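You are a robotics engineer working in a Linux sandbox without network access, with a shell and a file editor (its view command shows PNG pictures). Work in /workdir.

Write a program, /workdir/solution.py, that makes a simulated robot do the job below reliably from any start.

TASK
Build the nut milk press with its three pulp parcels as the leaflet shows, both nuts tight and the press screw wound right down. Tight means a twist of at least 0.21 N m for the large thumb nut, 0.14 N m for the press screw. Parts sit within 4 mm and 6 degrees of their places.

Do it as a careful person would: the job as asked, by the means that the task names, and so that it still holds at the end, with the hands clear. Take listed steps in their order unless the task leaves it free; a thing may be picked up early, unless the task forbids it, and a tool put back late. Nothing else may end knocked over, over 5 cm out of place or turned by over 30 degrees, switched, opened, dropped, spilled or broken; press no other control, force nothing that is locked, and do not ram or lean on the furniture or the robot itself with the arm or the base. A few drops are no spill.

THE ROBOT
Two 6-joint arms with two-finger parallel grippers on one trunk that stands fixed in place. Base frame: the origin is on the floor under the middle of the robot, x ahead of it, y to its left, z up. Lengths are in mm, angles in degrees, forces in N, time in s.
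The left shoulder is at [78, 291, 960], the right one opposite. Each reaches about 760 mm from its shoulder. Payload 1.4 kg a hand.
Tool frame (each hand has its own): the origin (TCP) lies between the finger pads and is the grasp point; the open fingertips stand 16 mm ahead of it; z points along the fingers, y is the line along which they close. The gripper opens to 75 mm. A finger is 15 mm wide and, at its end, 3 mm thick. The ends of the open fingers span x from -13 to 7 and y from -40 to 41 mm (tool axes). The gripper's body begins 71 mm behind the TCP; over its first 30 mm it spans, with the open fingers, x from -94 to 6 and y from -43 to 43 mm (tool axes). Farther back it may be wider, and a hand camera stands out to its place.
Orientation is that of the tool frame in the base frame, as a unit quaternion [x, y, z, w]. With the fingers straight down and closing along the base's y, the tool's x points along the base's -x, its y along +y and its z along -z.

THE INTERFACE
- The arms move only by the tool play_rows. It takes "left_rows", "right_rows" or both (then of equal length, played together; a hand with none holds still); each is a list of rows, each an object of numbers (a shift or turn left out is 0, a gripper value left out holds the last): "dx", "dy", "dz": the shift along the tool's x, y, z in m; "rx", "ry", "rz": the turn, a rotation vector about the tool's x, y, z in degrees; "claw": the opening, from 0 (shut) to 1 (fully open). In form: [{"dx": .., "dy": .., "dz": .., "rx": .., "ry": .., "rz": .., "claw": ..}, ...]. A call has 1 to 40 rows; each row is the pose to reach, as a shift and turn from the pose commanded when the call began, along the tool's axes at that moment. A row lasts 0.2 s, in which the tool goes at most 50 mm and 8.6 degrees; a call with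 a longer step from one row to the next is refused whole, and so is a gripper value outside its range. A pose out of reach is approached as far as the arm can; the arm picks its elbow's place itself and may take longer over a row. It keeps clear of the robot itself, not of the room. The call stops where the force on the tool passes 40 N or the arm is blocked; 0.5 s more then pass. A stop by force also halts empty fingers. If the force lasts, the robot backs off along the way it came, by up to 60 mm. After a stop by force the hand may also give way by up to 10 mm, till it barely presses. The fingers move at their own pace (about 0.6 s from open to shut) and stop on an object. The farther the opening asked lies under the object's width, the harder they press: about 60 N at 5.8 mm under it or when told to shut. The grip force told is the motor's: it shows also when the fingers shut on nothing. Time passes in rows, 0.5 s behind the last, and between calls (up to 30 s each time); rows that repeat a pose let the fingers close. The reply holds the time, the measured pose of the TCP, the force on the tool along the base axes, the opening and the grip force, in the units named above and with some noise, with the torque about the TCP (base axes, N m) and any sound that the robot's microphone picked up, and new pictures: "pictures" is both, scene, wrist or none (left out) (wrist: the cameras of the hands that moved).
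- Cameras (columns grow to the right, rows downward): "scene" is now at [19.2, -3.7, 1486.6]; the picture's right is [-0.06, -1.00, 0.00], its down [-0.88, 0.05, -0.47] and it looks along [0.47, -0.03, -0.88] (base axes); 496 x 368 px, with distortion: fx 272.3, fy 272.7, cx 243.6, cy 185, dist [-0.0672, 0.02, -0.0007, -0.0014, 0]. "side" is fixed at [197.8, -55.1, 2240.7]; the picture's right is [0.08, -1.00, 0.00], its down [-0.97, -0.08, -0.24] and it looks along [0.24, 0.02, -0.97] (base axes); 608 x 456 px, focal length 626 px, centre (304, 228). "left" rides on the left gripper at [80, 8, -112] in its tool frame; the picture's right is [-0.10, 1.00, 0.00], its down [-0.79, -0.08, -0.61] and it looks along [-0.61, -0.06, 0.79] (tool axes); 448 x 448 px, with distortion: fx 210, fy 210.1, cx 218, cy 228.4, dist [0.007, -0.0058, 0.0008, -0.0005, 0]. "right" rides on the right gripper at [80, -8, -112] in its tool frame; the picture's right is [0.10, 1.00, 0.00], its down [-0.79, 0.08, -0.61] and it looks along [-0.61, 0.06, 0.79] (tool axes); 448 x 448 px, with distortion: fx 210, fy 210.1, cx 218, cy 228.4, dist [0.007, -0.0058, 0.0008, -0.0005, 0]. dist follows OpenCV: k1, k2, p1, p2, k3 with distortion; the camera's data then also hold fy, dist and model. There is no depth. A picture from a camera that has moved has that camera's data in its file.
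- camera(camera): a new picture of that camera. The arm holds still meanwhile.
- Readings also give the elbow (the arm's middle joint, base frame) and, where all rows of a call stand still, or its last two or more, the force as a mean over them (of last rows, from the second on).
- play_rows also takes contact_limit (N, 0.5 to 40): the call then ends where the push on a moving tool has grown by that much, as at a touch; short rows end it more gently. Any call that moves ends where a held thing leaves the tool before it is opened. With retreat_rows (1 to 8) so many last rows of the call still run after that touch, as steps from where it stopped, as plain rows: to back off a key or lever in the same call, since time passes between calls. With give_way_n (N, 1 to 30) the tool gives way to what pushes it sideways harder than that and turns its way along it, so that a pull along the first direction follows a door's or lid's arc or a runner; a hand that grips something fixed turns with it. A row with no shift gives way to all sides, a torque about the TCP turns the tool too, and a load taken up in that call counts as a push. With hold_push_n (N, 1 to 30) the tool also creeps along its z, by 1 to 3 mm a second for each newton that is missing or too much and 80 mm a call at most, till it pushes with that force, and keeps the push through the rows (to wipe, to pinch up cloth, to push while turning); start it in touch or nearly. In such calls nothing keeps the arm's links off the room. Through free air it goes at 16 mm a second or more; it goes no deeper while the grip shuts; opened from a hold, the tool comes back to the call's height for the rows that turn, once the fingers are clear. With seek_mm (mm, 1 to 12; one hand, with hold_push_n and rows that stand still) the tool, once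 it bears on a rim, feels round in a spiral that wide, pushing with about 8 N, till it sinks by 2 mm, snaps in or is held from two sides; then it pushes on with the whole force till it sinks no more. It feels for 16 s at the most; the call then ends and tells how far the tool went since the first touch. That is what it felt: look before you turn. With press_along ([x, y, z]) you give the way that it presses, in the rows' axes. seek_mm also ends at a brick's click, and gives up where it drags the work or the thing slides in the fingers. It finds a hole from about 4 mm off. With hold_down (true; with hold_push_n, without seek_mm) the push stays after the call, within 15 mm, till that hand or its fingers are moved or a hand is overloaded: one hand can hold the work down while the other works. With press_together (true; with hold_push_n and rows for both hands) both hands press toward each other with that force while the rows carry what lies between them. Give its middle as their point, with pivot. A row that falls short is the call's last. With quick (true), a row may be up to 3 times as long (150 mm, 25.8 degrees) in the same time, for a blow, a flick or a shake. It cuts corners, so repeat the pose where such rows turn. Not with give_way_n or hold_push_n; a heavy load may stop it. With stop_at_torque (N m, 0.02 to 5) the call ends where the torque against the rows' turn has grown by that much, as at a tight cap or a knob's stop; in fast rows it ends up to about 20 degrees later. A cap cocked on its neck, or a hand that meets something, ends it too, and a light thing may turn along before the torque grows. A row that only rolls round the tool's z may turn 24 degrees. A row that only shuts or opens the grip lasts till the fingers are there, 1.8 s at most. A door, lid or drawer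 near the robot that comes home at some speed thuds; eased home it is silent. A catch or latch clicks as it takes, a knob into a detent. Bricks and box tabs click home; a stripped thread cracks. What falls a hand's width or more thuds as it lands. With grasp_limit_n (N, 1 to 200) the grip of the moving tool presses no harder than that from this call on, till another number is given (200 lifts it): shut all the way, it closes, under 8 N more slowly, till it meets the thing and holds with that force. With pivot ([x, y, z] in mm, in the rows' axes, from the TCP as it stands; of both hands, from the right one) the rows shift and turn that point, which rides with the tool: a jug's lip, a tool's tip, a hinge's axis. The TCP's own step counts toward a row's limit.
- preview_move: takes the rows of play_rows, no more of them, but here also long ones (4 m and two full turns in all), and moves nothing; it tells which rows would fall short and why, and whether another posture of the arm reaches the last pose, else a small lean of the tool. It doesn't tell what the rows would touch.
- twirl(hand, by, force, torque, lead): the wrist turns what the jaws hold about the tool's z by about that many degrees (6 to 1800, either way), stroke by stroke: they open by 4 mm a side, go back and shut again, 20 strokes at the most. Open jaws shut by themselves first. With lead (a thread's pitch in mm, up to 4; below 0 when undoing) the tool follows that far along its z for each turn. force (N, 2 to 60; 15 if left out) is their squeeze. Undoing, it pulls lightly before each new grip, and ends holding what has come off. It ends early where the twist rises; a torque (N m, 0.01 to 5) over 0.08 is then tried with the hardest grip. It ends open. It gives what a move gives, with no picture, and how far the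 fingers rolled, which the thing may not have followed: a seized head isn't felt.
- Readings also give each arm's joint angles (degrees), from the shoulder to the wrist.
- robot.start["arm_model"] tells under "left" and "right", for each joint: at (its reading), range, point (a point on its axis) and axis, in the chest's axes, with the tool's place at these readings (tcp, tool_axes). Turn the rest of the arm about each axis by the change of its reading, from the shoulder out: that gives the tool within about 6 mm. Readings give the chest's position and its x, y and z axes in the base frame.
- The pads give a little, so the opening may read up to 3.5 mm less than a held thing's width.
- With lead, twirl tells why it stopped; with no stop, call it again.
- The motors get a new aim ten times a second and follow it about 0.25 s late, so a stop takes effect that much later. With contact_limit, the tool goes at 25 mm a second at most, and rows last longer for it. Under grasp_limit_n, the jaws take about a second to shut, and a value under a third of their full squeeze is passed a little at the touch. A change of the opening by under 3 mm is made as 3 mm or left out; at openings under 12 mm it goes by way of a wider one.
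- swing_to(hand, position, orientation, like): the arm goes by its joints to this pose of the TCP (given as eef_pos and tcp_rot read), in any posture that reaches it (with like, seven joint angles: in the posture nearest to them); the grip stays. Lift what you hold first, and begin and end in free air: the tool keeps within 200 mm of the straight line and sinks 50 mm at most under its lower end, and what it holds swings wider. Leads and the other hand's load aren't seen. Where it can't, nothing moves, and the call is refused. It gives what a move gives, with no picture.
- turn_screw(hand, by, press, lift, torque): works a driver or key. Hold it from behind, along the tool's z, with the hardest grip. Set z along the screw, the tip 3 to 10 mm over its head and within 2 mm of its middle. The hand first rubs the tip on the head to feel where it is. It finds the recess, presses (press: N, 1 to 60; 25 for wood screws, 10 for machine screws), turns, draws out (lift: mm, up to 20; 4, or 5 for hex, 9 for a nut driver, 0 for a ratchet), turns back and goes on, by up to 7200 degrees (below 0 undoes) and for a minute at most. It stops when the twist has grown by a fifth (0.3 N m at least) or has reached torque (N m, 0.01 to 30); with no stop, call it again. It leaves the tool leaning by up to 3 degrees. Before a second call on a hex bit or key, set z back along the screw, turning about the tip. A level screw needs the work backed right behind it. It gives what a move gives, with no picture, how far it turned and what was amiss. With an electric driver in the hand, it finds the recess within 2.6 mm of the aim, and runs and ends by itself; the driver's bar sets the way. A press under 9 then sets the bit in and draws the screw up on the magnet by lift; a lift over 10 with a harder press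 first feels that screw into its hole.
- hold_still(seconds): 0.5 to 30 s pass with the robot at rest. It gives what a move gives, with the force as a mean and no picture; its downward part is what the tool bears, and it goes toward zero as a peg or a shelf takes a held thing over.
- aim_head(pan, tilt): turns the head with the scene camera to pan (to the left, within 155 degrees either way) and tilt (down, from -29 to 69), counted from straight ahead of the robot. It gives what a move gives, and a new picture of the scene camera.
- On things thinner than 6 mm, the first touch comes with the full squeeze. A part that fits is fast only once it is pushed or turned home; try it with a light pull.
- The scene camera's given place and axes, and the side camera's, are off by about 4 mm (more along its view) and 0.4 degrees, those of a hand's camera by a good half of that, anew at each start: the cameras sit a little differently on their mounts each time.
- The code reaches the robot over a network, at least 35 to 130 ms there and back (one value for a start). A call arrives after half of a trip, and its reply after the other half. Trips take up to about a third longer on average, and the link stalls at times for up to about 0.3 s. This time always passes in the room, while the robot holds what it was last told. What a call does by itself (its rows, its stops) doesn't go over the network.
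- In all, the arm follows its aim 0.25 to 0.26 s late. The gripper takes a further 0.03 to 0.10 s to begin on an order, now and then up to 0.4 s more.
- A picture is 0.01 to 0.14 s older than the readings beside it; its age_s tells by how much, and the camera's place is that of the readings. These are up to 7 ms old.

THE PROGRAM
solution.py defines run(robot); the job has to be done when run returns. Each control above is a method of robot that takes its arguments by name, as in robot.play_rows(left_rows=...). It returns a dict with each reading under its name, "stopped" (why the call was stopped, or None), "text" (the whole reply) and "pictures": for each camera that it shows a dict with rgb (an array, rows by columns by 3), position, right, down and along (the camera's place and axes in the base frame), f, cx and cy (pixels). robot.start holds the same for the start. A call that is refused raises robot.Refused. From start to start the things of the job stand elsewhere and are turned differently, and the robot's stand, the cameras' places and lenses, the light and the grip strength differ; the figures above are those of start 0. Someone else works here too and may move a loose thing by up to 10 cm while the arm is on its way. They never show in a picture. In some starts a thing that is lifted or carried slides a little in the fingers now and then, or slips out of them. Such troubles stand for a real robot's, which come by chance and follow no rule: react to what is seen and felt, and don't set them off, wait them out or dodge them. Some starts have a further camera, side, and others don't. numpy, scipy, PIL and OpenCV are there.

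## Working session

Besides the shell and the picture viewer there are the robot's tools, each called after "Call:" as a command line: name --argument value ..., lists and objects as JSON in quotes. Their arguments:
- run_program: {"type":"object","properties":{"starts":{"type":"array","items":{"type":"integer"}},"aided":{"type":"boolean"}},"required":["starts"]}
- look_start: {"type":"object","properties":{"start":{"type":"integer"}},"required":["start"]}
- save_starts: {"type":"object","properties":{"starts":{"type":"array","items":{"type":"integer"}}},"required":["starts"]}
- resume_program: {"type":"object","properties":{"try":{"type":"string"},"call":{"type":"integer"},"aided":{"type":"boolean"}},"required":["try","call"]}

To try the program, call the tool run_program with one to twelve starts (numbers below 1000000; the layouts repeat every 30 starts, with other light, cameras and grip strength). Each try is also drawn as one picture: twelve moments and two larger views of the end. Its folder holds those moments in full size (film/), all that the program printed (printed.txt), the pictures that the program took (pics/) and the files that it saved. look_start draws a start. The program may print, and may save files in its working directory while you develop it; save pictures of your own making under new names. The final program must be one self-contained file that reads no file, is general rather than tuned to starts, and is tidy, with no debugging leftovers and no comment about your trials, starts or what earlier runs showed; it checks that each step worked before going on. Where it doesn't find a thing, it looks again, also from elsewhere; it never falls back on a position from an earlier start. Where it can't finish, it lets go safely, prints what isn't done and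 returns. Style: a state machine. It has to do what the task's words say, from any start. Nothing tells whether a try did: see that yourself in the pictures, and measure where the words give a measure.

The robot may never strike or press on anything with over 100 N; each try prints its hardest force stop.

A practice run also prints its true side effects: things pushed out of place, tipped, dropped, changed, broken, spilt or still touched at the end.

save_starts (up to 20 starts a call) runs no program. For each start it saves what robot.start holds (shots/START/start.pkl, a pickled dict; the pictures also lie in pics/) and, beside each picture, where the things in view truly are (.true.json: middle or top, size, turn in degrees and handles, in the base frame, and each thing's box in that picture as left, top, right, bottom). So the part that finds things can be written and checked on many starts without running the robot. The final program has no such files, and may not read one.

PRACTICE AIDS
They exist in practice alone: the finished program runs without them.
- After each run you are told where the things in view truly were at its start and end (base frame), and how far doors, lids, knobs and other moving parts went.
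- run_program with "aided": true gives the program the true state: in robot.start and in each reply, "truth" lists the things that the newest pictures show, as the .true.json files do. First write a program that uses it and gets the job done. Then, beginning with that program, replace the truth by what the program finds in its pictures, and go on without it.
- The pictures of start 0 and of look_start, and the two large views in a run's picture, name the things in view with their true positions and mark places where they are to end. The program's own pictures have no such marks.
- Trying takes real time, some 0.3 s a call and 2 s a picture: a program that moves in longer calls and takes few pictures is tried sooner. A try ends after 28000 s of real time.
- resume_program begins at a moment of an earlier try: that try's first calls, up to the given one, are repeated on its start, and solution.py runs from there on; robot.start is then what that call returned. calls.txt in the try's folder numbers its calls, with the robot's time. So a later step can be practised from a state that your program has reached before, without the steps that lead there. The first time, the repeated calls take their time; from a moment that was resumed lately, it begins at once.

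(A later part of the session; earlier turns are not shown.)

```bash
cd /workdir; cat src/f_arm.py src/g_plan.py
```

```text
# ------------------------------------------------------------------ moving an arm

class Trouble(Exception):
    """A step didn't work; it may be tried again."""


class Arm:
    """Drives one arm by its joints, making up for their friction and for the errors of their readings."""
    # Errors: the arm's foot, the joints' zeros, their give under load, the tool, and what is left at the present pose.
    PRIOR = np.array([9, 9, 3, 0.5, 0.6, 0.7, 1, 1, 1, 2.8, 2.8, 2.8, 0.01, 0.1, 0.12, 0.3, 0.3, 0.3,
                      1.2, 1.2, 2, 0.4, 0.4, 0.4, 0.8, 0.8, 0.8, 0.25, 0.25, 0.25])
    PULSE_GAIN = np.array([1.0, 1.2, 1.3, 0.7, 0.7, 0.6])

    def __init__(self, robot, world, name):
        self.robot, self.world, self.name = robot, world, name
        self.side = 1 if name == 'left' else -1
        self.root = np.array([60.0, 300.0 * self.side, 960.0])
        self.mount, self.calibrated = camera_mount(self.side), False
        self.errors, self.slots = np.zeros(len(self.PRIOR)), world.allot(self.PRIOR)
        self.errors[15:17] = 0.67
        self.both = [self]
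        self.friction, self.sag = FRICTION.copy(), SAG.copy()
        self.threshold = np.tile(1.5 * FRICTION, (2, 1))
        self.held, self.grasp, self.q = None, None, np.zeros(6)
        self.read(robot.start)
        self.aim, self.last_seen_from = self.q.copy(), self.q.copy()

    def station(self, reach, heading, height, tilt=0.0, roll=0.0):
        """A tool pose given from the arm's foot; heading and roll count outward."""
        heading *= self.side
        return tool(np.r_[self.root[:2] + reach * rot('z', heading)[:2, 0], height], heading, tilt, roll * self.side)

    def read(self, reply):
        r = reply[self.name + '_joint angles']
        q = np.array([-self.side * r[0], r[1], r[3], r[4], self.side * (r[5] - 90), -self.side * r[6]])
        J = np.radians(jacobian(self.root, q)[:3] * 1000)
        miss = reply[self.name + '_eef_pos'] - forward(self.root, q)[:3, 3]
        q += J.T @ np.linalg.solve(J @ J.T + 4 * np.eye(3), miss)
        self.q = np.clip(self.q, q - PLAY, q + PLAY)
        self.opening = reply[self.name + '_opening']
        self.reply = reply

    # -- the true pose

    def true_pose(self, q, errors=None):
        e = self.errors if errors is None else errors
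        T, points, axes = chain(self.root, q)
        centres = np.array([(points[1] + points[2]) / 2, (points[2] + points[3]) / 2, points[4], apply(T, np.array([-44, 0, -90.0]))])
        weights = np.array([0.0137, 0.0098, 0.0069, 0.0069]) * (np.arange(6)[:, None] < (2, 3, 5, 6))
        levers = weights @ centres - weights.sum(1)[:, None] * points
        load = levers[:, 0] * axes[:, 1] - levers[:, 1] * axes[:, 0]
        bent = forward(np.zeros(3), q + e[6:12] + e[12:18] * load)
        return shifted(twist(e[:6]) @ bent @ twist(e[18:24] + e[24:]), self.root)

    def camera_derivatives(self, q):
        back = inv(self.true_pose(q) @ self.mount)
        return np.array([untwist(back @ self.true_pose(q, self.errors + 0.01 * unit) @ self.mount) * 100
                         for unit in np.eye(len(self.errors))]).T

    def age_errors(self, q):
        """What the error model left over at the last picture holds the less, the farther the arm has gone since."""
        keep = 0.9 * np.exp(-np.linalg.norm(q - self.last_seen_from) / 40)
        self.last_seen_from = q
        local, cov = slice(self.slots.stop - 6, self.slots.stop), self.world.cov
        self.errors[-6:] *= keep
        cov[local] *= keep
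        cov[:, local] *= keep
        cov[local, local] += np.diag(self.PRIOR[-6:] ** 2 * (1 - keep ** 2))

    def doubt(self):
        """Allows for a tool that is farther off than the error model can explain."""
        local = slice(self.slots.stop - 6, self.slots.stop)
        self.world.cov[local, local] += np.diag(self.PRIOR[-6:] ** 2 * 12)

    @property
    def pose(self):
        return self.true_pose(self.q)

    def solve(self, T, margin=0.0, rounds=2):
        """The readings at which the tool truly is at T; None if it can't get there."""
        q = inverse(self.root, T)
        for share in (0.02, 0.05):
            if q is None:
                q = inverse(self.root, shifted(T, share * (self.root - T[:3, 3])))
        if not within_limits(q, -8):
            return None
        for _ in range(rounds):
            q = inverse(self.root, T @ inv(self.true_pose(q)) @ forward(self.root, q))
            if q is None:
                return None
        return q if within_limits(q, margin) else None

    def reachable(self, T):
        """The pose T, drawn in a little if it lies just beyond the arm's reach."""
        inward = -rot('z', bearing(T[:3, 3] - self.root))[:, 0]
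        return next((U for U in (shifted(T, inward * far) for far in range(0, 21, 4)) if self.solve(U) is not None), T)

    # -- rows

    def rows(self, aims, claw=None):
        back = inv(forward(self.root, self.aim))
        rows = []
        for aim in aims:
            step = untwist(back @ forward(self.root, aim)) * (0.001, 0.001, 0.001, 1, 1, 1)
            rows.append(dict(zip(('dx', 'dy', 'dz', 'rx', 'ry', 'rz'), step.tolist())))
            if claw is not None:
                rows[-1]['claw'] = float(np.clip(claw / 75, 0, 1))
        return rows

    def send(self, aims, claw=None, **options):
        """Gives the motors these aims, one for each row."""
        steps, last = [], self.aim
        for aim in np.clip(aims, JOINT_LOW - (1.5, 1.5, 8, 1.5, 1.5, 1.5), JOINT_HIGH + 1.5):
            distance, angle = gap(forward(self.root, last), forward(self.root, aim))
            n = int(max(distance / 46, angle / 8)) + 1
            steps += [last + (aim - last) * (i + 1) / n for i in range(n)]
            last = aim
        for i in range(0, len(steps), 40):
            part = steps[i:i + 40]
            self.read(self.robot.play_rows(**{self.name + '_rows': self.rows(part, claw)}, **options))
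            self.aim = part[-1]
            if self.reply['stopped'] or any('out of reach' in key for key in self.reply):
                self.aim = self.q.copy()
                raise Trouble(f'the {self.name} arm was stopped: {self.reply["stopped"]}')

    def jump(self, q):
        """Goes to q in free air by an absolute command, after which the motors' aim is known."""
        T = forward(self.root, q)
        self.read(self.robot.swing_to(hand=self.name, position=T[:3, 3].tolist(), orientation=quaternion(T[:3, :3]).tolist()))
        self.aim = q.copy()

    def push(self, force, q=None):
        """How much further the aims must lie for the tool to exert this force (N, room axes)."""
        return jacobian(self.root, self.q if q is None else q)[:3].T @ force / STIFFNESS

    def balance(self, q):
        """The aims that hold the arm and its load at q without leaning on the friction."""
        return q + self.sag + (self.push((0, 0, PARTS[self.held.kind].weight), q) if self.held else 0)

    def lead(self, goals):
        """Aims that make the joints pass through the goals in spite of their friction, and each joint's last way."""
        at, aim, way, aims = self.q, self.aim, np.zeros(6), []
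        for goal in goals:
            moves = np.abs(goal - at) > STILL + PLAY
            way = np.where(moves, np.sign(goal - at), way)
            aim = np.where(moves, self.balance(goal) + way * self.friction, aim)
            at = np.where(moves, goal, at)
            aims.append(aim)
        return aims, way

    def follow(self, goals, claw=None, free=False, **options):
        """Passes through the goals. Where it ends in free air, what it misses by refines friction and sag."""
        aims, way = self.lead(goals)
        travelled = np.abs(goals[-1] - goals[max(0, len(goals) - 6)]) > 1
        self.send(aims + aims[-1:], claw, **options)
        if free:
            miss = np.clip(goals[-1] - self.q, -0.8, 0.8) * travelled
            self.sag += 0.12 * miss
            self.friction = np.clip(self.friction + 0.12 * miss * way, 0.5 * FRICTION, 1.7 * FRICTION)

    def relax(self, claw=None, rows=1, **options):
        """Puts every aim in the middle of its joint's friction, so that nothing creeps or presses."""
        self.send([self.balance(self.q)] * rows, claw, **options)

    def grip(self, opening, **options):
        """Moves the fingers alone and waits for them."""
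        self.send([self.aim], opening, **options)
        for _ in range(4):
            before = self.opening
            self.send([self.aim])
            if abs(self.opening - before) < 0.5:
                break

    def pulse(self, change):
        """Moves joints by less than they slip when pulled steadily."""
        before, middle, way = self.q, self.balance(self.q), (change > 0).astype(int)
        moves = np.abs(change) > STILL
        size = moves * np.sign(change) * (self.threshold[way, range(6)] + np.abs(change) / self.PULSE_GAIN)
        self.send([middle + size, middle + moves * change])
        missing = np.clip((change - (self.q - before)) * np.sign(change), -0.5, 0.3) / self.PULSE_GAIN
        self.threshold[way, range(6)] += 0.6 * moves * missing
        self.threshold = np.clip(self.threshold, FRICTION, 2.5 * FRICTION)

    def trim(self, T, tolerance):
        """Works the tool into the pose T by pulses."""
        goal, misses = self.solve(T), []
        for _ in range(4):
            misses.append(gap(self.pose, T)[0])
            if goal is None or gap(self.pose, T)[0] < tolerance:
                break
            self.pulse(goal - self.q)
        trace('     trim', np.array(misses), gap(self.pose, T)[0])

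    def pace(self, corners, speed=1.0):
        """Rows along straight stretches of joint space, easing out at the end."""
        dense = [corners[0]]
        for a, b in zip(corners, corners[1:]):
            n = int(np.abs(b - a).max() / 4) + 1
            dense += [a + (b - a) * (i + 1) / n for i in range(n)]
        poses = [forward(self.root, q) for q in dense]
        times = np.cumsum([0] + [max(np.max(np.divide(gap(A, B), (40, 7))), 1e-6) / speed for A, B in zip(poses, poses[1:])])
        n = int(times[-1]) + 2
        share = np.r_[0.4, np.ones(n - 2), 0.5, 0.15]
        moments = np.cumsum(share) / share.sum() * times[-1]
        return list(np.array([np.interp(moments, times, column) for column in np.array(dense).T]).T)

    def line(self, T, speed=0.4):
        """Rows along the straight line from the tool's pose to T."""
        start = self.pose
        n = int(np.max(np.divide(gap(start, T), (10, 3)))) + 1
        corners = [self.solve(between(start, T, (i + 1) / n)) for i in range(n)]
        if any(q is None for q in corners):
            raise Trouble(f'the {self.name} arm does not reach along a line')
        return self.pace([self.q] + corners, speed)

    # -- looking

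    def view(self):
        """A new picture of the hand's camera."""
        view = View(self.robot.camera(camera=self.name)['pictures'][self.name])
        view.q, view.opening = self.q, self.opening
        return view

    def take_in(self, view):
        pieces = [piece - (0, 0, 1) for piece in finger_pieces(view.opening)] + [box_corners(box) + (0, 0, 4) for box in PALM]
        view.blank([apply(inv(self.mount), piece) for piece in pieces], 2)
        self.world.observe(view, self, view.q)
        return view

    def look(self):
        return self.take_in(self.view())

    def find_mount(self, views):
        """Finds the camera's place on the hand from the open fingers, which are the same in all these views."""
        view = views[0]
        shared = view.smooth
        view.smooth = np.median([each.smooth for each in views], axis=0).astype(np.float32)
        prior, shift = np.diag([2.0, 2.0, 4, 0.15, 0.15, 0.15]) ** 2, np.zeros(6)
        for spread in (None, 2, 1.5, 1.2, 1, 0.8, 0.8):
            view.T = camera_mount(self.side) @ twist(shift)
            edges = Edges(view, finger_outline(view.opening), np.eye(4), masked=False)
            uv, moves, _ = edges.linearise(inv(view.T))
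            if spread is None:
                shift = best_shift(view, uv, edges.normals, moves, prior)
            else:
                offsets, trust = edges.match(uv, spread)
                shift = np.linalg.solve(np.linalg.inv(prior) + moves.T @ (moves * trust[:, None]),
                                        moves.T @ (trust * (offsets + moves @ shift)))
        self.mount, self.calibrated, view.smooth = camera_mount(self.side) @ twist(shift), True, shared


# ------------------------------------------------------------------ keeping clear, and choosing grasps

class Hold:
    """A way to pinch a part: at (x, y), the jaws moving across the given directions, the tips down to low."""

    def __init__(self, x, y, directions, width, low, high, cost=0.0, final=True):
        self.x, self.y, self.directions, self.width, self.low, self.high = x, y, directions, width, low, high
        self.cost, self.final = cost, final        # final: good enough for setting it on the press


class Part:
    def __init__(self, weight, squeeze, holds):
        self.weight, self.squeeze, self.holds = weight, squeeze, holds


def along(places, width, low, high):
    return [Hold(x, 0, [0], width, low, high, abs(x) / 2, abs(x) <= 40) for x in sorted({*places, *np.negative(places)})]


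def around(width, low, high):
    return [Hold(0, 0, [0], width, low, high)]


PARTS = {
    'cup': Part(0.4, 20, around(55, 20, 36)),
    'sieve': Part(0.4, 20, around(57, 13, 24)),
    'pan': Part(1.5, 200, [Hold(0, -67, [90, 270], 20, 1, 11)]
                + [Hold(x, y, [90, 270], 2, 4, 17, 30, False) for x in (-69, 69) for y in (-30, 0, 30)]
                + [Hold(x, y, [0, 180], 2, 4, 17, 30, False) for x in (-40, 40) for y in (-47, 47)]),
    'short rack': Part(0.4, 200, along([0, 15, 22, 30, 50], 56, 2, 10)),
    'parcel': Part(0.6, 5, along([0, 10, 18, 25], 52, 2.5, 16)),
    'rack': Part(0.5, 200, along([0, 10, 20, 35, 60, 85], 56, 0.5, 8)),
    'board': Part(1.0, 200, along([0, 10, 20, 35, 60, 85], 56, 1, 11) + [Hold(0, 0, range(45, 136, 15), 45, 10.5, 16, 45, False)]),
    'block': Part(0.2, 30, around(36, 7, 16)),
    'bar': Part(1.5, 200, along([0, 20, 40, 70], 34, 2, 14)),
    'collar': Part(0.2, 30, around(22, 1, 8)),
    'nut': Part(0.5, 30, around(30, 5.5, 15)),
    'screw': Part(0.5, 30, around(43, 39, 53)),
}
TILTS = (0, 8, -8, 15, -15, 22, -22, 30, -30, 38, 45, 50, 55)


class Grasp:
    """The tool's pose in a part's frame, leaning about the line along which the jaws close."""

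    def __init__(self, hold, direction, tilt):
        self.hold, self.tilt = hold, tilt
        self.opening = min(72, hold.width + 22)
        self.cost = hold.cost + abs(tilt) / 3 + (tilt / 10) ** 2
        R = tool((0, 0, 0), direction, tilt)[:3, :3]
        pad = R @ (-1.5, 0, 16 - (hold.high - hold.low) / 2)
        lowest = min((R @ (x, 0, 16))[2] for x in FINGER[0, 1:3])
        self.T = pose(R, (hold.x - pad[0], hold.y - pad[1], hold.low - lowest))


GRASPS = {kind: sorted((Grasp(hold, direction, tilt) for hold in part.holds for direction in hold.directions for tilt in TILTS),
                       key=lambda grasp: grasp.cost) for kind, part in PARTS.items()}


def turns(kind, T):
    """The poses that look the same as T."""
    return [T @ flat(0, 0, 0, yaw) for yaw in np.arange(0, 360, SHAPES[kind].period or 15)]


def grid_in(box, step):
    axes = [np.linspace(low, high, int((high - low) / step) + 2) for low, high in box]
    points = np.array(np.meshgrid(*axes)).reshape(3, -1).T
    return points[((points == box[:, 0]) | (points == box[:, 1])).any(1)]


def finger_points():
    points = []
    for z in np.r_[16:-20:-3, -20:-68:-6]:
        x0, x1, thick = (np.interp(-z, -FINGER[:, 0], column) for column in FINGER[:, 1:].T)
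        points += [(x, y, z) for x in np.linspace(x0, x1, int((x1 - x0) / 7) + 2) for y in np.linspace(0, thick, int(thick / 12) + 2)]
    return np.array(points)


# Room to keep beside and under the fingers, the hand and the axis of the arm.
TIGHT = (2, -1), (4, 3), (36, 34)
EASY = (2, -1), (12, 8), (36, 34)
NARROW = (4, 6), (4, 5), (36, 34)
ROOMY = (12, 14), (14, 14), (46, 46)


class Obstacles:
    """Height maps of the scene, widened by several margins."""
    CELL, CORNER, CELLS = 2.0, np.array([-300.0, -1000.0]), (700, 1050)
    FINGER = finger_points()
    CAMERA = grid_in(np.array([[-12, 12], [-12, 12], [-22, 2]], float), 11)
    PALM = np.vstack([grid_in(PALM[0], 10), grid_in(np.array([[-10, 70], [-8, 8], [-130, -118]], float), 10)])

    def __init__(self, world, without=(), extra=()):
        self.wall = world.wall
        self.prisms = [(box_corners([(-300, 135), (-450, 450), (0,)])[:, :2], 895.0),
                       (box_corners([(-300, 1100), (self.wall, 1100), (0,)])[:, :2], 2000.0)]
        self.prisms += [(outline, TABLE + 330) for outline in world.leaflet]
        for shape, T in [(thing.shape, thing.T) for thing in world.known if not thing.arm and thing not in without] + list(extra):
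            self.prisms += [(corners[:, :2], corners[:, 2].max()) for corners in shape.pieces(T)]
        self.prisms.sort(key=lambda prism: prism[1])
        self.maps = {}

    def heights(self, points, margin):
        if margin not in self.maps:
            heights = self.maps[margin] = np.full(self.CELLS, TABLE, np.float32)
            for outline, top in self.prisms:
                hull = cv2.convexHull(np.round((outline - self.CORNER)[:, ::-1] / self.CELL * 16).astype(np.int32))
                cv2.fillConvexPoly(heights, hull, float(top), shift=4)
                cv2.polylines(heights, [hull], True, float(top), max(1, int(2 * margin / self.CELL)), shift=4)
        i = np.clip(np.round((points[:, :2] - self.CORNER) / self.CELL), 0, np.subtract(self.CELLS, 1)).astype(int)
        return self.maps[margin][i[:, 0], i[:, 1]]

    def above(self, points, margin, clearance):
        return (points[:, 2] >= self.heights(points, margin) + clearance).all()

    def allow(self, arm, q, opening, margins=TIGHT, load=None, T=None):
        """Whether fingers, hand, forearm and load are clear at q."""
        T = arm.true_pose(q) if T is None else T
        half = self.FINGER + (0, opening / 2, 0)
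        if not self.above(apply(T, np.vstack([half, half * (1, -1, 1)])), *margins[0]):
            return False
        if not self.above(apply(T, np.vstack([self.PALM, apply(arm.mount, self.CAMERA)])), *margins[1]):
            return False
        if load and not self.above(apply(T @ load.T, load.shape.surface), *margins[0]):
            return False
        _, points, axes = chain(arm.root, q)
        balls = [points[2] + (points[3] - points[2]) * share for share in np.linspace(0, 1, 8)]
        balls += [points[4], points[4] - 58 * axes[4], apply(T, np.array([-44, 0, -128.0]))]
        return points[3:, 1].max() < self.wall - 95 and self.above(np.array(balls), *margins[2])


def strain(q):
    """A cost that grows near the joints' limits."""
    room = np.minimum(q - JOINT_LOW, JOINT_HIGH - q)
    return np.sum(np.maximum(0, (5, 5, 20, 8, 12, 16) - room) ** 2) / 20 + abs(q[5]) / 30 + abs(q[4]) / 10


def best_pose(arm, obstacles, grasp, places, rise, snug=False):
    """The cost and the best of these poses of a part at which the arm can hold it so and lift it straight up."""
    found = []
    for T in places:
        q = inverse(arm.root, T @ grasp.T)
        if within_limits(q, -3):
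            found.append((strain(q), T))
    opening, best = grasp.hold.width + 10 if snug else grasp.opening, None
    for _, T in sorted(found, key=lambda each: each[0]):
        q, high = (arm.solve(raised(T @ grasp.T, height), 1.5, rounds=1) for height in (0, rise))
        if q is not None and high is not None:
            cost = max(strain(q), strain(high) / 2)
            if obstacles.allow(arm, q, opening, EASY, T=T @ grasp.T):
                return cost, T
            if not best and obstacles.allow(arm, q, opening, T=T @ grasp.T):
                best = cost + 25, T
    return best


def route(arm, obstacles, goal, opening):
    """Corners in joint space that lead to the goal: up from both ends, swung and drawn in as far as needed, and across."""
    tucked = inverse(arm.root, tool(arm.root + (290, 0, 85), 0, 12))

    def passable(a, b):
        n = int(np.max(np.abs(b - a) / (2, 2, 3, 5, 6, 8))) + 1
        return all(obstacles.allow(arm, a + (b - a) * i / n, opening, margins, arm.held) for i in range(n + 1))

    def exits(q):
        climb, found = [q], []
        while len(climb) < 13 and (top := arm.solve(raised(arm.true_pose(q), 20 * len(climb)), rounds=1)) is not None:
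            climb.append(top)
        for n in sorted({*range(0, len(climb), 2), len(climb) - 1}):
            for swing in swings:
                path = climb[:n + 1] + [climb[n] + (swing, 0, 0, 0, 0, 0)]
                inner = last = climb[n]
                for share in (0, 0.3, 0.6, 1):
                    last, inner = inner, path[-1] + share * (tucked - path[-1]) * (0, 1, 1, 1, 1, 0)
                    if not passable(last, inner):
                        break
                    found.append((20 * n + 300 * share + 10 * abs(swing), path + [inner]))
        return found

    for margins, swings in ((ROOMY, [0]), (ROOMY, [-12, 0, 12]), (NARROW, [-12, 0, 12])):
        if passable(arm.q, goal):
            return [arm.q, goal]
        outs, backs = exits(arm.q), exits(goal)
        for _, out, back in sorted(((a + b, out, back) for a, out in outs for b, back in backs), key=lambda pair: pair[0]):
            if passable(out[-1], back[-1]):
                return out + back[::-1]
    raise Trouble(f'no way for the {arm.name} arm')


def options(arm, obstacles, grasps, places, rise, snug=False, most=None):
    """The cheapest of these grasps with which the arm holds a part at one of the places, as {grasp: (cost, place)}."""
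    found = {}
    if min(np.linalg.norm(T[:2, 3] - arm.root[:2]) for T in places) < 790:
        for grasp in grasps:
            best = best_pose(arm, obstacles, grasp, places, rise, snug)
            if best:
                found[grasp] = (grasp.cost + best[0], best[1])
                if len(found) == most:
                    break
    return dict(sorted(found.items(), key=lambda item: item[1][0]))


def covered(outlines):
    """The cells of the chart that lie within these convex outlines."""
    mask = np.zeros(Chart.CELLS, np.uint8)
    for outline in outlines:
        cv2.fillConvexPoly(mask, np.int32((outline - Chart.CORNER)[:, ::-1] / Chart.CELL * 16), 1, shift=4)
    return mask > 0


def distances(free):
    return cv2.distanceTransform(np.uint8(free), cv2.DIST_L2, 5) * Chart.CELL


class Floor:
    """How far each spot of the table is from the nearest thing, kept outline or edge."""

    def __init__(self, world, without=(), kept=()):
        outlines = [thing.shape.footprint(thing.T) for thing in world.things if not thing.arm and thing not in without]
        self.room = distances(np.pad(world.table & ~covered(outlines + list(kept)), 1))[1:-1, 1:-1]

    def spots(self, kind):
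        """Free places for a part, and the least and the mean room round each."""
        shape = SHAPES[kind]
        xy = np.mgrid[200:760:14, -420:860:14].reshape(2, -1).T
        xy = xy[self.room[Chart.cell(xy)] > shape.size[:2].min() / 2 + 14]
        places = np.array([flat(x, y, TABLE, yaw) for x, y in xy for yaw in range(0, int(shape.period) or 1, 15)]).reshape(-1, 4, 4)
        outline = shape.outline
        points = np.einsum('nij,kj->nki', places[:, :2, :2], np.c_[outline.real, outline.imag]) + places[:, None, :2, 3]
        room = self.room[Chart.cell(points.reshape(-1, 2))].reshape(len(places), len(outline))
        free = room.min(1) > 17
        return places[free], room[free].min(1), room[free].mean(1)
```

```bash
cd /workdir; cat src/a_geometry.py src/b_kinematics.py src/c_shapes.py
```

```text
from functools import cached_property
from itertools import takewhile

import cv2
import numpy as np

TABLE = 740.0


# ------------------------------------------------------------------ geometry (mm, degrees)

def pose(rotation, position):
    T = np.eye(4)
    T[:3, :3], T[:3, 3] = rotation, position
    return T


def rot(axis, angle):
    c, s = np.cos(np.radians(angle)), np.sin(np.radians(angle))
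    if axis == 'x':
        return np.array([[1, 0, 0], [0, c, -s], [0, s, c]])
    if axis == 'y':
        return np.array([[c, 0, s], [0, 1, 0], [-s, 0, c]])
    return np.array([[c, -s, 0], [s, c, 0], [0, 0, 1]])


def flat(x, y, z=0.0, yaw=0.0):
    return pose(rot('z', yaw), (x, y, z))


def inv(T):
    return pose(T[:3, :3].T, -T[:3, :3].T @ T[:3, 3])


def apply(T, points):
    return points @ T[:3, :3].T + T[:3, 3]


def shifted(T, shift):
    return pose(T[:3, :3], T[:3, 3] + shift)


def raised(T, height):
    return shifted(T, (0, 0, height))


def twist(v):
    """The pose of a shift and a rotation vector."""
    return pose(cv2.Rodrigues(np.radians(v[3:]))[0], v[:3])


def untwist(T):
    R = T[:3, :3]
    axis = np.array([R[2, 1] - R[1, 2], R[0, 2] - R[2, 0], R[1, 0] - R[0, 1]]) / 2
    sine = np.linalg.norm(axis)
    return np.r_[T[:3, 3], axis * np.degrees(np.arctan2(sine, (np.trace(R) - 1) / 2)) / max(sine, 1e-12)]


def between(A, B, share):
    v = untwist(inv(A) @ B)
    return A @ twist(v * share)


def gap(A, B):
    """Distance and angle between two poses."""
    cosine = (np.sum(A[:3, :3] * B[:3, :3]) - 1) / 2
    return np.linalg.norm(A[:3, 3] - B[:3, 3]), np.degrees(np.arccos(np.clip(cosine, -1, 1)))


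def bearing(v):
    return np.degrees(np.arctan2(v[1], v[0]))


def yaw_of(T):
    return bearing(T[:2, 0])


def tilt_of(T):
    return np.degrees(np.arccos(np.clip(T[2, 2], -1, 1)))


def wrap(angle, period=360.0):
    return (angle + period / 2) % period - period / 2


def quaternion(R):
    K = np.array([[R[0, 0] - R[1, 1] - R[2, 2], 0, 0, 0],
                  [R[0, 1] + R[1, 0], R[1, 1] - R[0, 0] - R[2, 2], 0, 0],
                  [R[0, 2] + R[2, 0], R[1, 2] + R[2, 1], R[2, 2] - R[0, 0] - R[1, 1], 0],
                  [R[2, 1] - R[1, 2], R[0, 2] - R[2, 0], R[1, 0] - R[0, 1], np.trace(R)]])
    return np.linalg.eigh(K)[1][:, -1]


DOWN = np.diag([-1.0, 1.0, -1.0])


def tool(position, heading, tilt=0.0, roll=0.0):
    """A tool pose that points down, leaning by tilt toward the heading."""
    return pose(rot('z', heading) @ rot('y', -tilt) @ DOWN @ rot('z', roll), position)


# ------------------------------------------------------------------ arm kinematics

UPPER_ARM, FOREARM, WRIST_LINK = 264.0, np.array([245.0, 0.0, 60.0]), 74.0
SHOULDER = np.array([20.0, 0.0, 0.0])
WRIST_TO_TCP = np.array([44.0, 0.0, 166.3])
JOINT_LOW = np.array([-135.0, -85, 24, -86, -86, -116])
JOINT_HIGH = np.array([135.0, 115, 172, 86, 86, 116])
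STIFFNESS = np.radians([80.0, 80, 80, 10, 10, 10])            # N m per degree
FRICTION = np.array([0.35, 1.6, 1.0, 1.25, 1.15, 0.8])        # how far each joint trails its aim
SAG = np.array([0.0, -0.25, -0.3, 0.0, 0.0, 0.0])
PLAY = np.array([0.11, 0, 0, 0, 0.05, 0])                     # half the slack between a motor and its link
STILL = np.array([0.03, 0.03, 0.03, 0.05, 0.06, 0.12])        # steps too small to bother a joint with


def chain(root, q):
    """The tool pose, and a point on and the direction of each joint's axis."""
    R = rot('z', q[0])
    points, axes = [root, root + R @ SHOULDER], [R[:, 2]] + 3 * [R[:, 1]]
    R = R @ rot('y', q[1])
    points.append(points[-1] + UPPER_ARM * R[:, 2])
    R = R @ rot('y', q[2] - 90)
    points.append(points[-1] + R @ FOREARM)
    R = R @ rot('y', q[3] - 90)
    points += 2 * [points[-1] - WRIST_LINK * R[:, 2]]
    axes.append(R[:, 0])
    R = R @ rot('x', q[4]) @ DOWN @ rot('z', q[5])
    axes.append(R[:, 2])
    return pose(R, points[-1] + R @ WRIST_TO_TCP), np.array(points), np.array(axes)


def forward(root, q):
    return chain(root, q)[0]


def jacobian(root, q):
    """Tool shift (m) and turn (rad) for one radian of each joint."""
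    T, points, axes = chain(root, q)
    return np.vstack([np.cross(axes, T[:3, 3] - points).T / 1000, axes.T])


def inverse(root, T):
    """Joint angles of the elbow-up posture; None beyond the arm's length."""
    wrist = T[:3, 3] - T[:3, :3] @ WRIST_TO_TCP - root
    swing = bearing(wrist)
    R = rot('z', -swing) @ T[:3, :3]
    side = np.degrees(np.arcsin(np.clip(R[1, 2], -1, 1)))
    pitch = np.degrees(np.arctan2(-R[0, 2], -R[2, 2]))
    roll = bearing(((rot('y', pitch) @ rot('x', side) @ DOWN).T @ R)[:, 0])
    out = np.hypot(wrist[0], wrist[1]) - SHOULDER[0] + WRIST_LINK * np.sin(np.radians(pitch))
    up = wrist[2] + WRIST_LINK * np.cos(np.radians(pitch))
    lower = np.linalg.norm(FOREARM)
    cosine = (out ** 2 + up ** 2 - UPPER_ARM ** 2 - lower ** 2) / (2 * UPPER_ARM * lower)
    if abs(cosine) > 1:
        return None
    bend = np.arccos(cosine)
    lift = np.degrees(np.arctan2(out, up) - np.arctan2(lower * np.sin(bend), UPPER_ARM + lower * cosine))
    elbow = np.degrees(bend + np.arctan2(FOREARM[2], FOREARM[0]))
    return np.array([swing, lift, elbow, pitch + 180 - lift - elbow, side, roll])


def within_limits(q, margin=0.0):
    return q is not None and (q >= JOINT_LOW + margin).all() and (q <= JOINT_HIGH - margin).all()


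# ------------------------------------------------------------------ shapes of the parts and of the hand

class Shape:
    """Boxes and upright tubes, with points along their edges. The origin is under the middle."""
    SPACING = 3.0

    def __init__(self, period=180.0, skin=0.25):
        self.period = period                      # the turn after which it looks the same; 0 if round
        self.skin = skin                          # how far its solids may stand out of its true surface
        self.boxes, self.tubes = [], []
        self.points, self.tangents = np.zeros((0, 3)), np.zeros((0, 3))
        self.walls = np.zeros(0)                  # for points at a wall's foot, the height of that wall
        self.curves = np.zeros((0, 4, 3))         # points in rounded parts: middle, axis, two radii that span the arc

    def add(self, points, tangents, wall):
        self.points, self.tangents = np.vstack([self.points, points]), np.vstack([self.tangents, tangents])
        self.walls = np.r_[self.walls, np.full(len(points), wall)]
        return self

    def line(self, a, b, wall=0, spacing=SPACING):
        a, b = np.array(a, float), np.array(b, float)
        length = np.linalg.norm(b - a)
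        n = max(2, int(length / spacing))
        return self.add(a + np.outer((np.arange(n) + 0.5) / n, b - a), np.tile((b - a) / length, (n, 1)), wall)

    def path(self, corners, z, wall=0):
        for a, b in zip(corners, corners[1:]):
            self.line((*a, z), (*b, z), wall)
        return self

    def loop(self, xy, z, wall=0):
        ahead = np.roll(xy, -1, axis=0) - np.roll(xy, 1, axis=0)
        return self.add(np.c_[xy, np.full(len(xy), z)], np.pad(ahead / np.linalg.norm(ahead, axis=1)[:, None], ((0, 0), (0, 1))), wall)

    def circle(self, x, y, z, radius, wall=0):
        a = np.linspace(0, 2 * np.pi, max(16, int(2 * np.pi * radius / self.SPACING)), endpoint=False)
        return self.loop((x, y) + radius * np.c_[np.cos(a), np.sin(a)], z, wall)

    def solid(self, *bounds):
        self.boxes.append(np.array(bounds, float).reshape(3, 2))
        return self

    def box(self, y, length, width, low, high, foot=True):
        corners = [(i * length / 2, y + j * width / 2) for i, j in ((-1, -1), (1, -1), (1, 1), (-1, 1))]
        for z in (high, low)[:1 + foot]:
            self.path(corners + corners[:1], z, high - z)
        if high - low > 30:
            for corner in corners:
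                self.line((*corner, low), (*corner, high))
        return self.solid(-length / 2, length / 2, y - width / 2, y + width / 2, low, high)

    def rounded(self, a, b, first, second):
        """Part of a cylinder round the line from a to b, between two radii at right angles."""
        line = Shape().line(a, b)
        self.curves = np.vstack([self.curves, [(p, t, first, second) for p, t in zip(line.points, line.tangents)]])
        return self

    def cushion(self, length, width, height, radius):
        """A box with rounded edges."""
        half, middle = np.diag([length, width, height]) / 2 - radius * np.eye(3), np.array([0, 0, height / 2])
        for axis, first, second in ((0, 1, 2), (1, 2, 0), (2, 0, 1)):
            for i, j in ((-1, -1), (-1, 1), (1, -1), (1, 1)):
                corner = middle + i * half[first] + j * half[second]
                self.rounded(corner - half[axis], corner + half[axis], i * radius * np.eye(3)[first], j * radius * np.eye(3)[second])
        return self.solid(-length / 2, length / 2, -width / 2, width / 2, 0, height)

    def tube(self, x, y, inner, outer, low, high, foot=True, top=True):
        for radius, z, drawn in ((outer, high, top), (inner, high, top and inner), (outer, low, foot)):
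            if drawn:
                self.circle(x, y, z, radius, high - z)
        for i, j in ((-1, -1), (-1, 1), (1, -1), (1, 1)) if high - low > 5 else ():
            self.rounded((x, y, low), (x, y, high), (i * outer, 0, 0), (0, j * outer, 0))
        self.tubes.append((x, y, inner, outer, low, high))
        return self

    def edges(self, eye):
        """Edge points, their directions and walls, with the outlines of the rounded parts as seen from eye."""
        middle, axis, first, second = self.curves.transpose(1, 0, 2)
        square = (first ** 2).sum(1)
        a, b = (((eye - middle) * radius).sum(1) / square for radius in (first, second))
        outlines, directions = [], []
        for side in (-1, 1):
            angle = np.arctan2(b, a) + side * np.arccos(np.minimum(1 / np.hypot(a, b), 1))
            on_arc = angle % (2 * np.pi) < np.pi / 2
            outlines.append((middle + np.cos(angle)[:, None] * first + np.sin(angle)[:, None] * second)[on_arc])
            directions.append(axis[on_arc])
        points = np.vstack([self.points] + outlines)
        return points, np.vstack([self.tangents] + directions), np.pad(self.walls, (0, len(points) - len(self.walls)))

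    def hides(self, eye, points):
        skin, rays = self.skin, points - eye
        rays[np.abs(rays) < 1e-9] = 1e-9
        hidden = np.zeros(len(points), bool)
        for box in self.boxes:
            a, b = (box[:, 0] + skin - eye) / rays, (box[:, 1] - skin - eye) / rays
            hidden |= np.maximum(np.minimum(a, b).max(1), 0) < np.minimum(np.maximum(a, b).min(1), 1)
        for x, y, inner, outer, low, high in self.tubes:
            a, b = (low + skin - eye[2]) / rays[:, 2], (high - skin - eye[2]) / rays[:, 2]
            first, last = np.maximum(np.minimum(a, b), 0), np.minimum(np.maximum(a, b), 1)
            off, run = eye[:2] - (x, y), rays[:, :2]
            nearest = np.clip(-(run @ off) / (run ** 2).sum(1), first, last)
            r = [np.linalg.norm(off + t[:, None] * run, axis=1) for t in (nearest, first, last)]
            hidden |= (first < last) & (r[0] < outer - skin) & (np.maximum(r[1], r[2]) > inner + skin * (inner > 0))
        return hidden

    def pieces(self, T):
        """The corners of its boxes and tubes, when it stands at T."""
        rim = np.array([(np.cos(a), np.sin(a), 0) for a in np.arange(16) * np.pi / 8])
        tubes = [np.vstack([rim * outer + (x, y, z) for z in (low, high)]) for x, y, _, outer, low, high in self.tubes]
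        return [apply(T, corners) for corners in [box_corners(box) for box in self.boxes] + tubes]

    def footprint(self, T):
        return cv2.convexHull(np.float32(np.vstack(self.pieces(T))[:, :2]))[:, 0]

    @cached_property
    def outline(self):
        """Points round its footprint, as complex numbers."""
        corners = self.footprint(np.eye(4)) @ (1, 1j)
        return np.concatenate([np.linspace(a, b, int(abs(b - a) / 20) + 1, endpoint=False) for a, b in zip(corners, np.roll(corners, 1))])

    @cached_property
    def corners(self):
        return np.vstack(self.pieces(np.eye(4)))

    @cached_property
    def surface(self):
        """Points spread over its edges."""
        return np.vstack([self.points[::2], self.curves[:, 0] + self.curves[:, 2] + self.curves[:, 3]])

    @cached_property
    def size(self):
        return np.ptp(self.corners, axis=0)


POST_X, POST_Y, RING_Y = 97.0, 28.0, -61.8
SHOULDER_Z, STUD_Z = 178.0, 212.0


def make_shapes():
    base = Shape(360).box(0, 240, 195, 0, 13.6).box(POST_Y, 158, 112, 13.6, 67.5)
    base.tube(0, RING_Y, 28.2, 31.2, 13.6, 19.4, foot=False).circle(0, RING_Y, 13.6, 28.2, wall=6)
    rack, short = Shape().box(0, 226, 56, 0, 8), Shape().box(0, 128, 56, 0, 10)
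    board = Shape().box(0, 226, 56, 0, 11.5).tube(0, 0, 20.5, 23.3, 11.5, 16, foot=False)
    bar = Shape().box(0, 232, 34, 0, 14).circle(0, 0, 14, 10.6).circle(0, 0, 14, 6.4)
    for x in (-POST_X, POST_X):
        base.tube(x, POST_Y, 0, 7.3, 13.6, SHOULDER_Z, foot=False).tube(x, POST_Y, 0, 3.7, SHOULDER_Z, STUD_Z - 0.5, foot=False)
        rack.circle(x, 0, 8, 8.4)
        board.circle(x, 0, 11.5, 8.4)
        bar.circle(x, 0, 14, 4.6)
    for y in (-17.1, -5.7, 5.7, 17.1):
        rack.line((-78, y, 8), (78, y, 8), spacing=9)
        short.line((-64, y, 10), (64, y, 10), spacing=9)
    pan = Shape(360).solid(-70, 70, -48, 48, 0, 2).solid(-70, 70, 46, 48, 0, 17).solid(-10, 10, -84, -48, 0, 2)
    for side in (-1, 1):
        for inset in (0, 2):
            x, y = side * (70 - inset), 48 - inset
            pan.path([(side * 10, -y), (x, -y), (x, y), (0, y)], 17)
            pan.line((side * (10 - inset), -48, 10.5), (side * (10 - inset), -84, 10.5))
        pan.path([(0, -84), (side * 10, -84), (side * 10, -48), (side * 70, -48), (side * 70, 48), (0, 48)], 0, 9)
        pan.solid(*sorted((side * 68, side * 70)), -48, 48, 0, 17).solid(*sorted((side * 10, side * 70)), -48, -46, 0, 17)
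        pan.solid(*sorted((side * 8, side * 10)), -84, -48, 0, 10.5)
    screw = Shape(60, skin=2.7).tube(0, 0, 0, 4.8, 0, 40, top=False)
    screw.tubes.append((0, 0, 0, 24, 37.5, 55))
    for z in (53, 40):
        screw.loop([(22.7 + 1.3 * np.cos(6 * a)) * np.array([np.cos(a), np.sin(a)]) for a in np.arange(48) * np.pi / 24], z, 53 - z)
    return {
        'base': base, 'pan': pan, 'rack': rack, 'short rack': short, 'board': board, 'bar': bar, 'screw': screw,
        'parcel': Shape(skin=2).cushion(99.4, 51.4, 16, 4.2),
        'block': Shape(0).tube(0, 0, 0, 18, 0, 16),
        'cup': Shape(0).tube(0, 0, 25.3, 27.6, 0, 36, foot=False).circle(0, 0, 2, 22.9),
        'sieve': Shape(0).tube(0, 0, 25.4, 28.6, 12, 24).tube(0, 0, 22, 24.6, 0, 12, foot=False, top=False).circle(0, 0, 1.5, 16.3),
        'collar': Shape(0).tube(0, 0, 4.2, 11, 0, 8, foot=False),
        'nut': Shape(0).tube(0, 0, 4.2, 14.5, 5.8, 15).tube(0, 0, 0, 7, 0, 5.8, foot=False, top=False),
        'holder': Shape(0).tube(0, 0, 6.5, 19, 0, 24),
    }


SHAPES = make_shapes()

# Cross-sections of a finger, from its tip back: z, least x, greatest x, thickness.
FINGER = np.array([[16, -5.8, 5.7, 2.8], [-3, -21.5, 5, 6.6], [-11, -26, 5.3, 8.2], [-25, -35.1, 6, 12.8],
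                   [-41, -60, 7, 20], [-52, -94, 7, 27], [-68, -94, 7, 28]])
# Least and greatest x, y and z of the rails and of the motor behind them.
PALM = np.array([[[-94, 8], [-47, 47], [-102, -67]], [[-75, -14], [-31, 31], [-200, -102]]], float)


def finger_pieces(opening):
    """The corners of the convex pieces that make up both fingers."""
    return [np.array([(x, side * (opening / 2 + y), z) for z, x0, x1, thick in FINGER[i:i + 2] for x in (x0, x1) for y in (0, thick)])
            for side in (-1, 1) for i in range(len(FINGER) - 1)]


def finger_outline(opening):
    """The edges that the hand's own camera sees of the open fingers."""
    shape, seen = Shape(), FINGER - (2, 0, 0, 0)
    for side in (-1, 1):
        inner = [(x0, side * opening / 2, z) for z, x0, _, _ in seen[:4]]
        outer = [(x1, side * (opening / 2 + thick), z) for z, _, x1, thick in seen[:5]]
        corners = inner[::-1] + [(seen[0, 2], side * opening / 2, seen[0, 0])] + outer
        for a, b in zip(corners, corners[1:]):
            shape.line(a, b)
    return shape


def box_corners(box):
    return np.array([(x, y, z) for x in box[0] for y in box[1] for z in box[2]])


def camera_mount(side):
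    return pose(rot('z', 90 + 5.62 * side) @ rot('x', -37.67), (79.6, 8.0 * side, -112.0))
```

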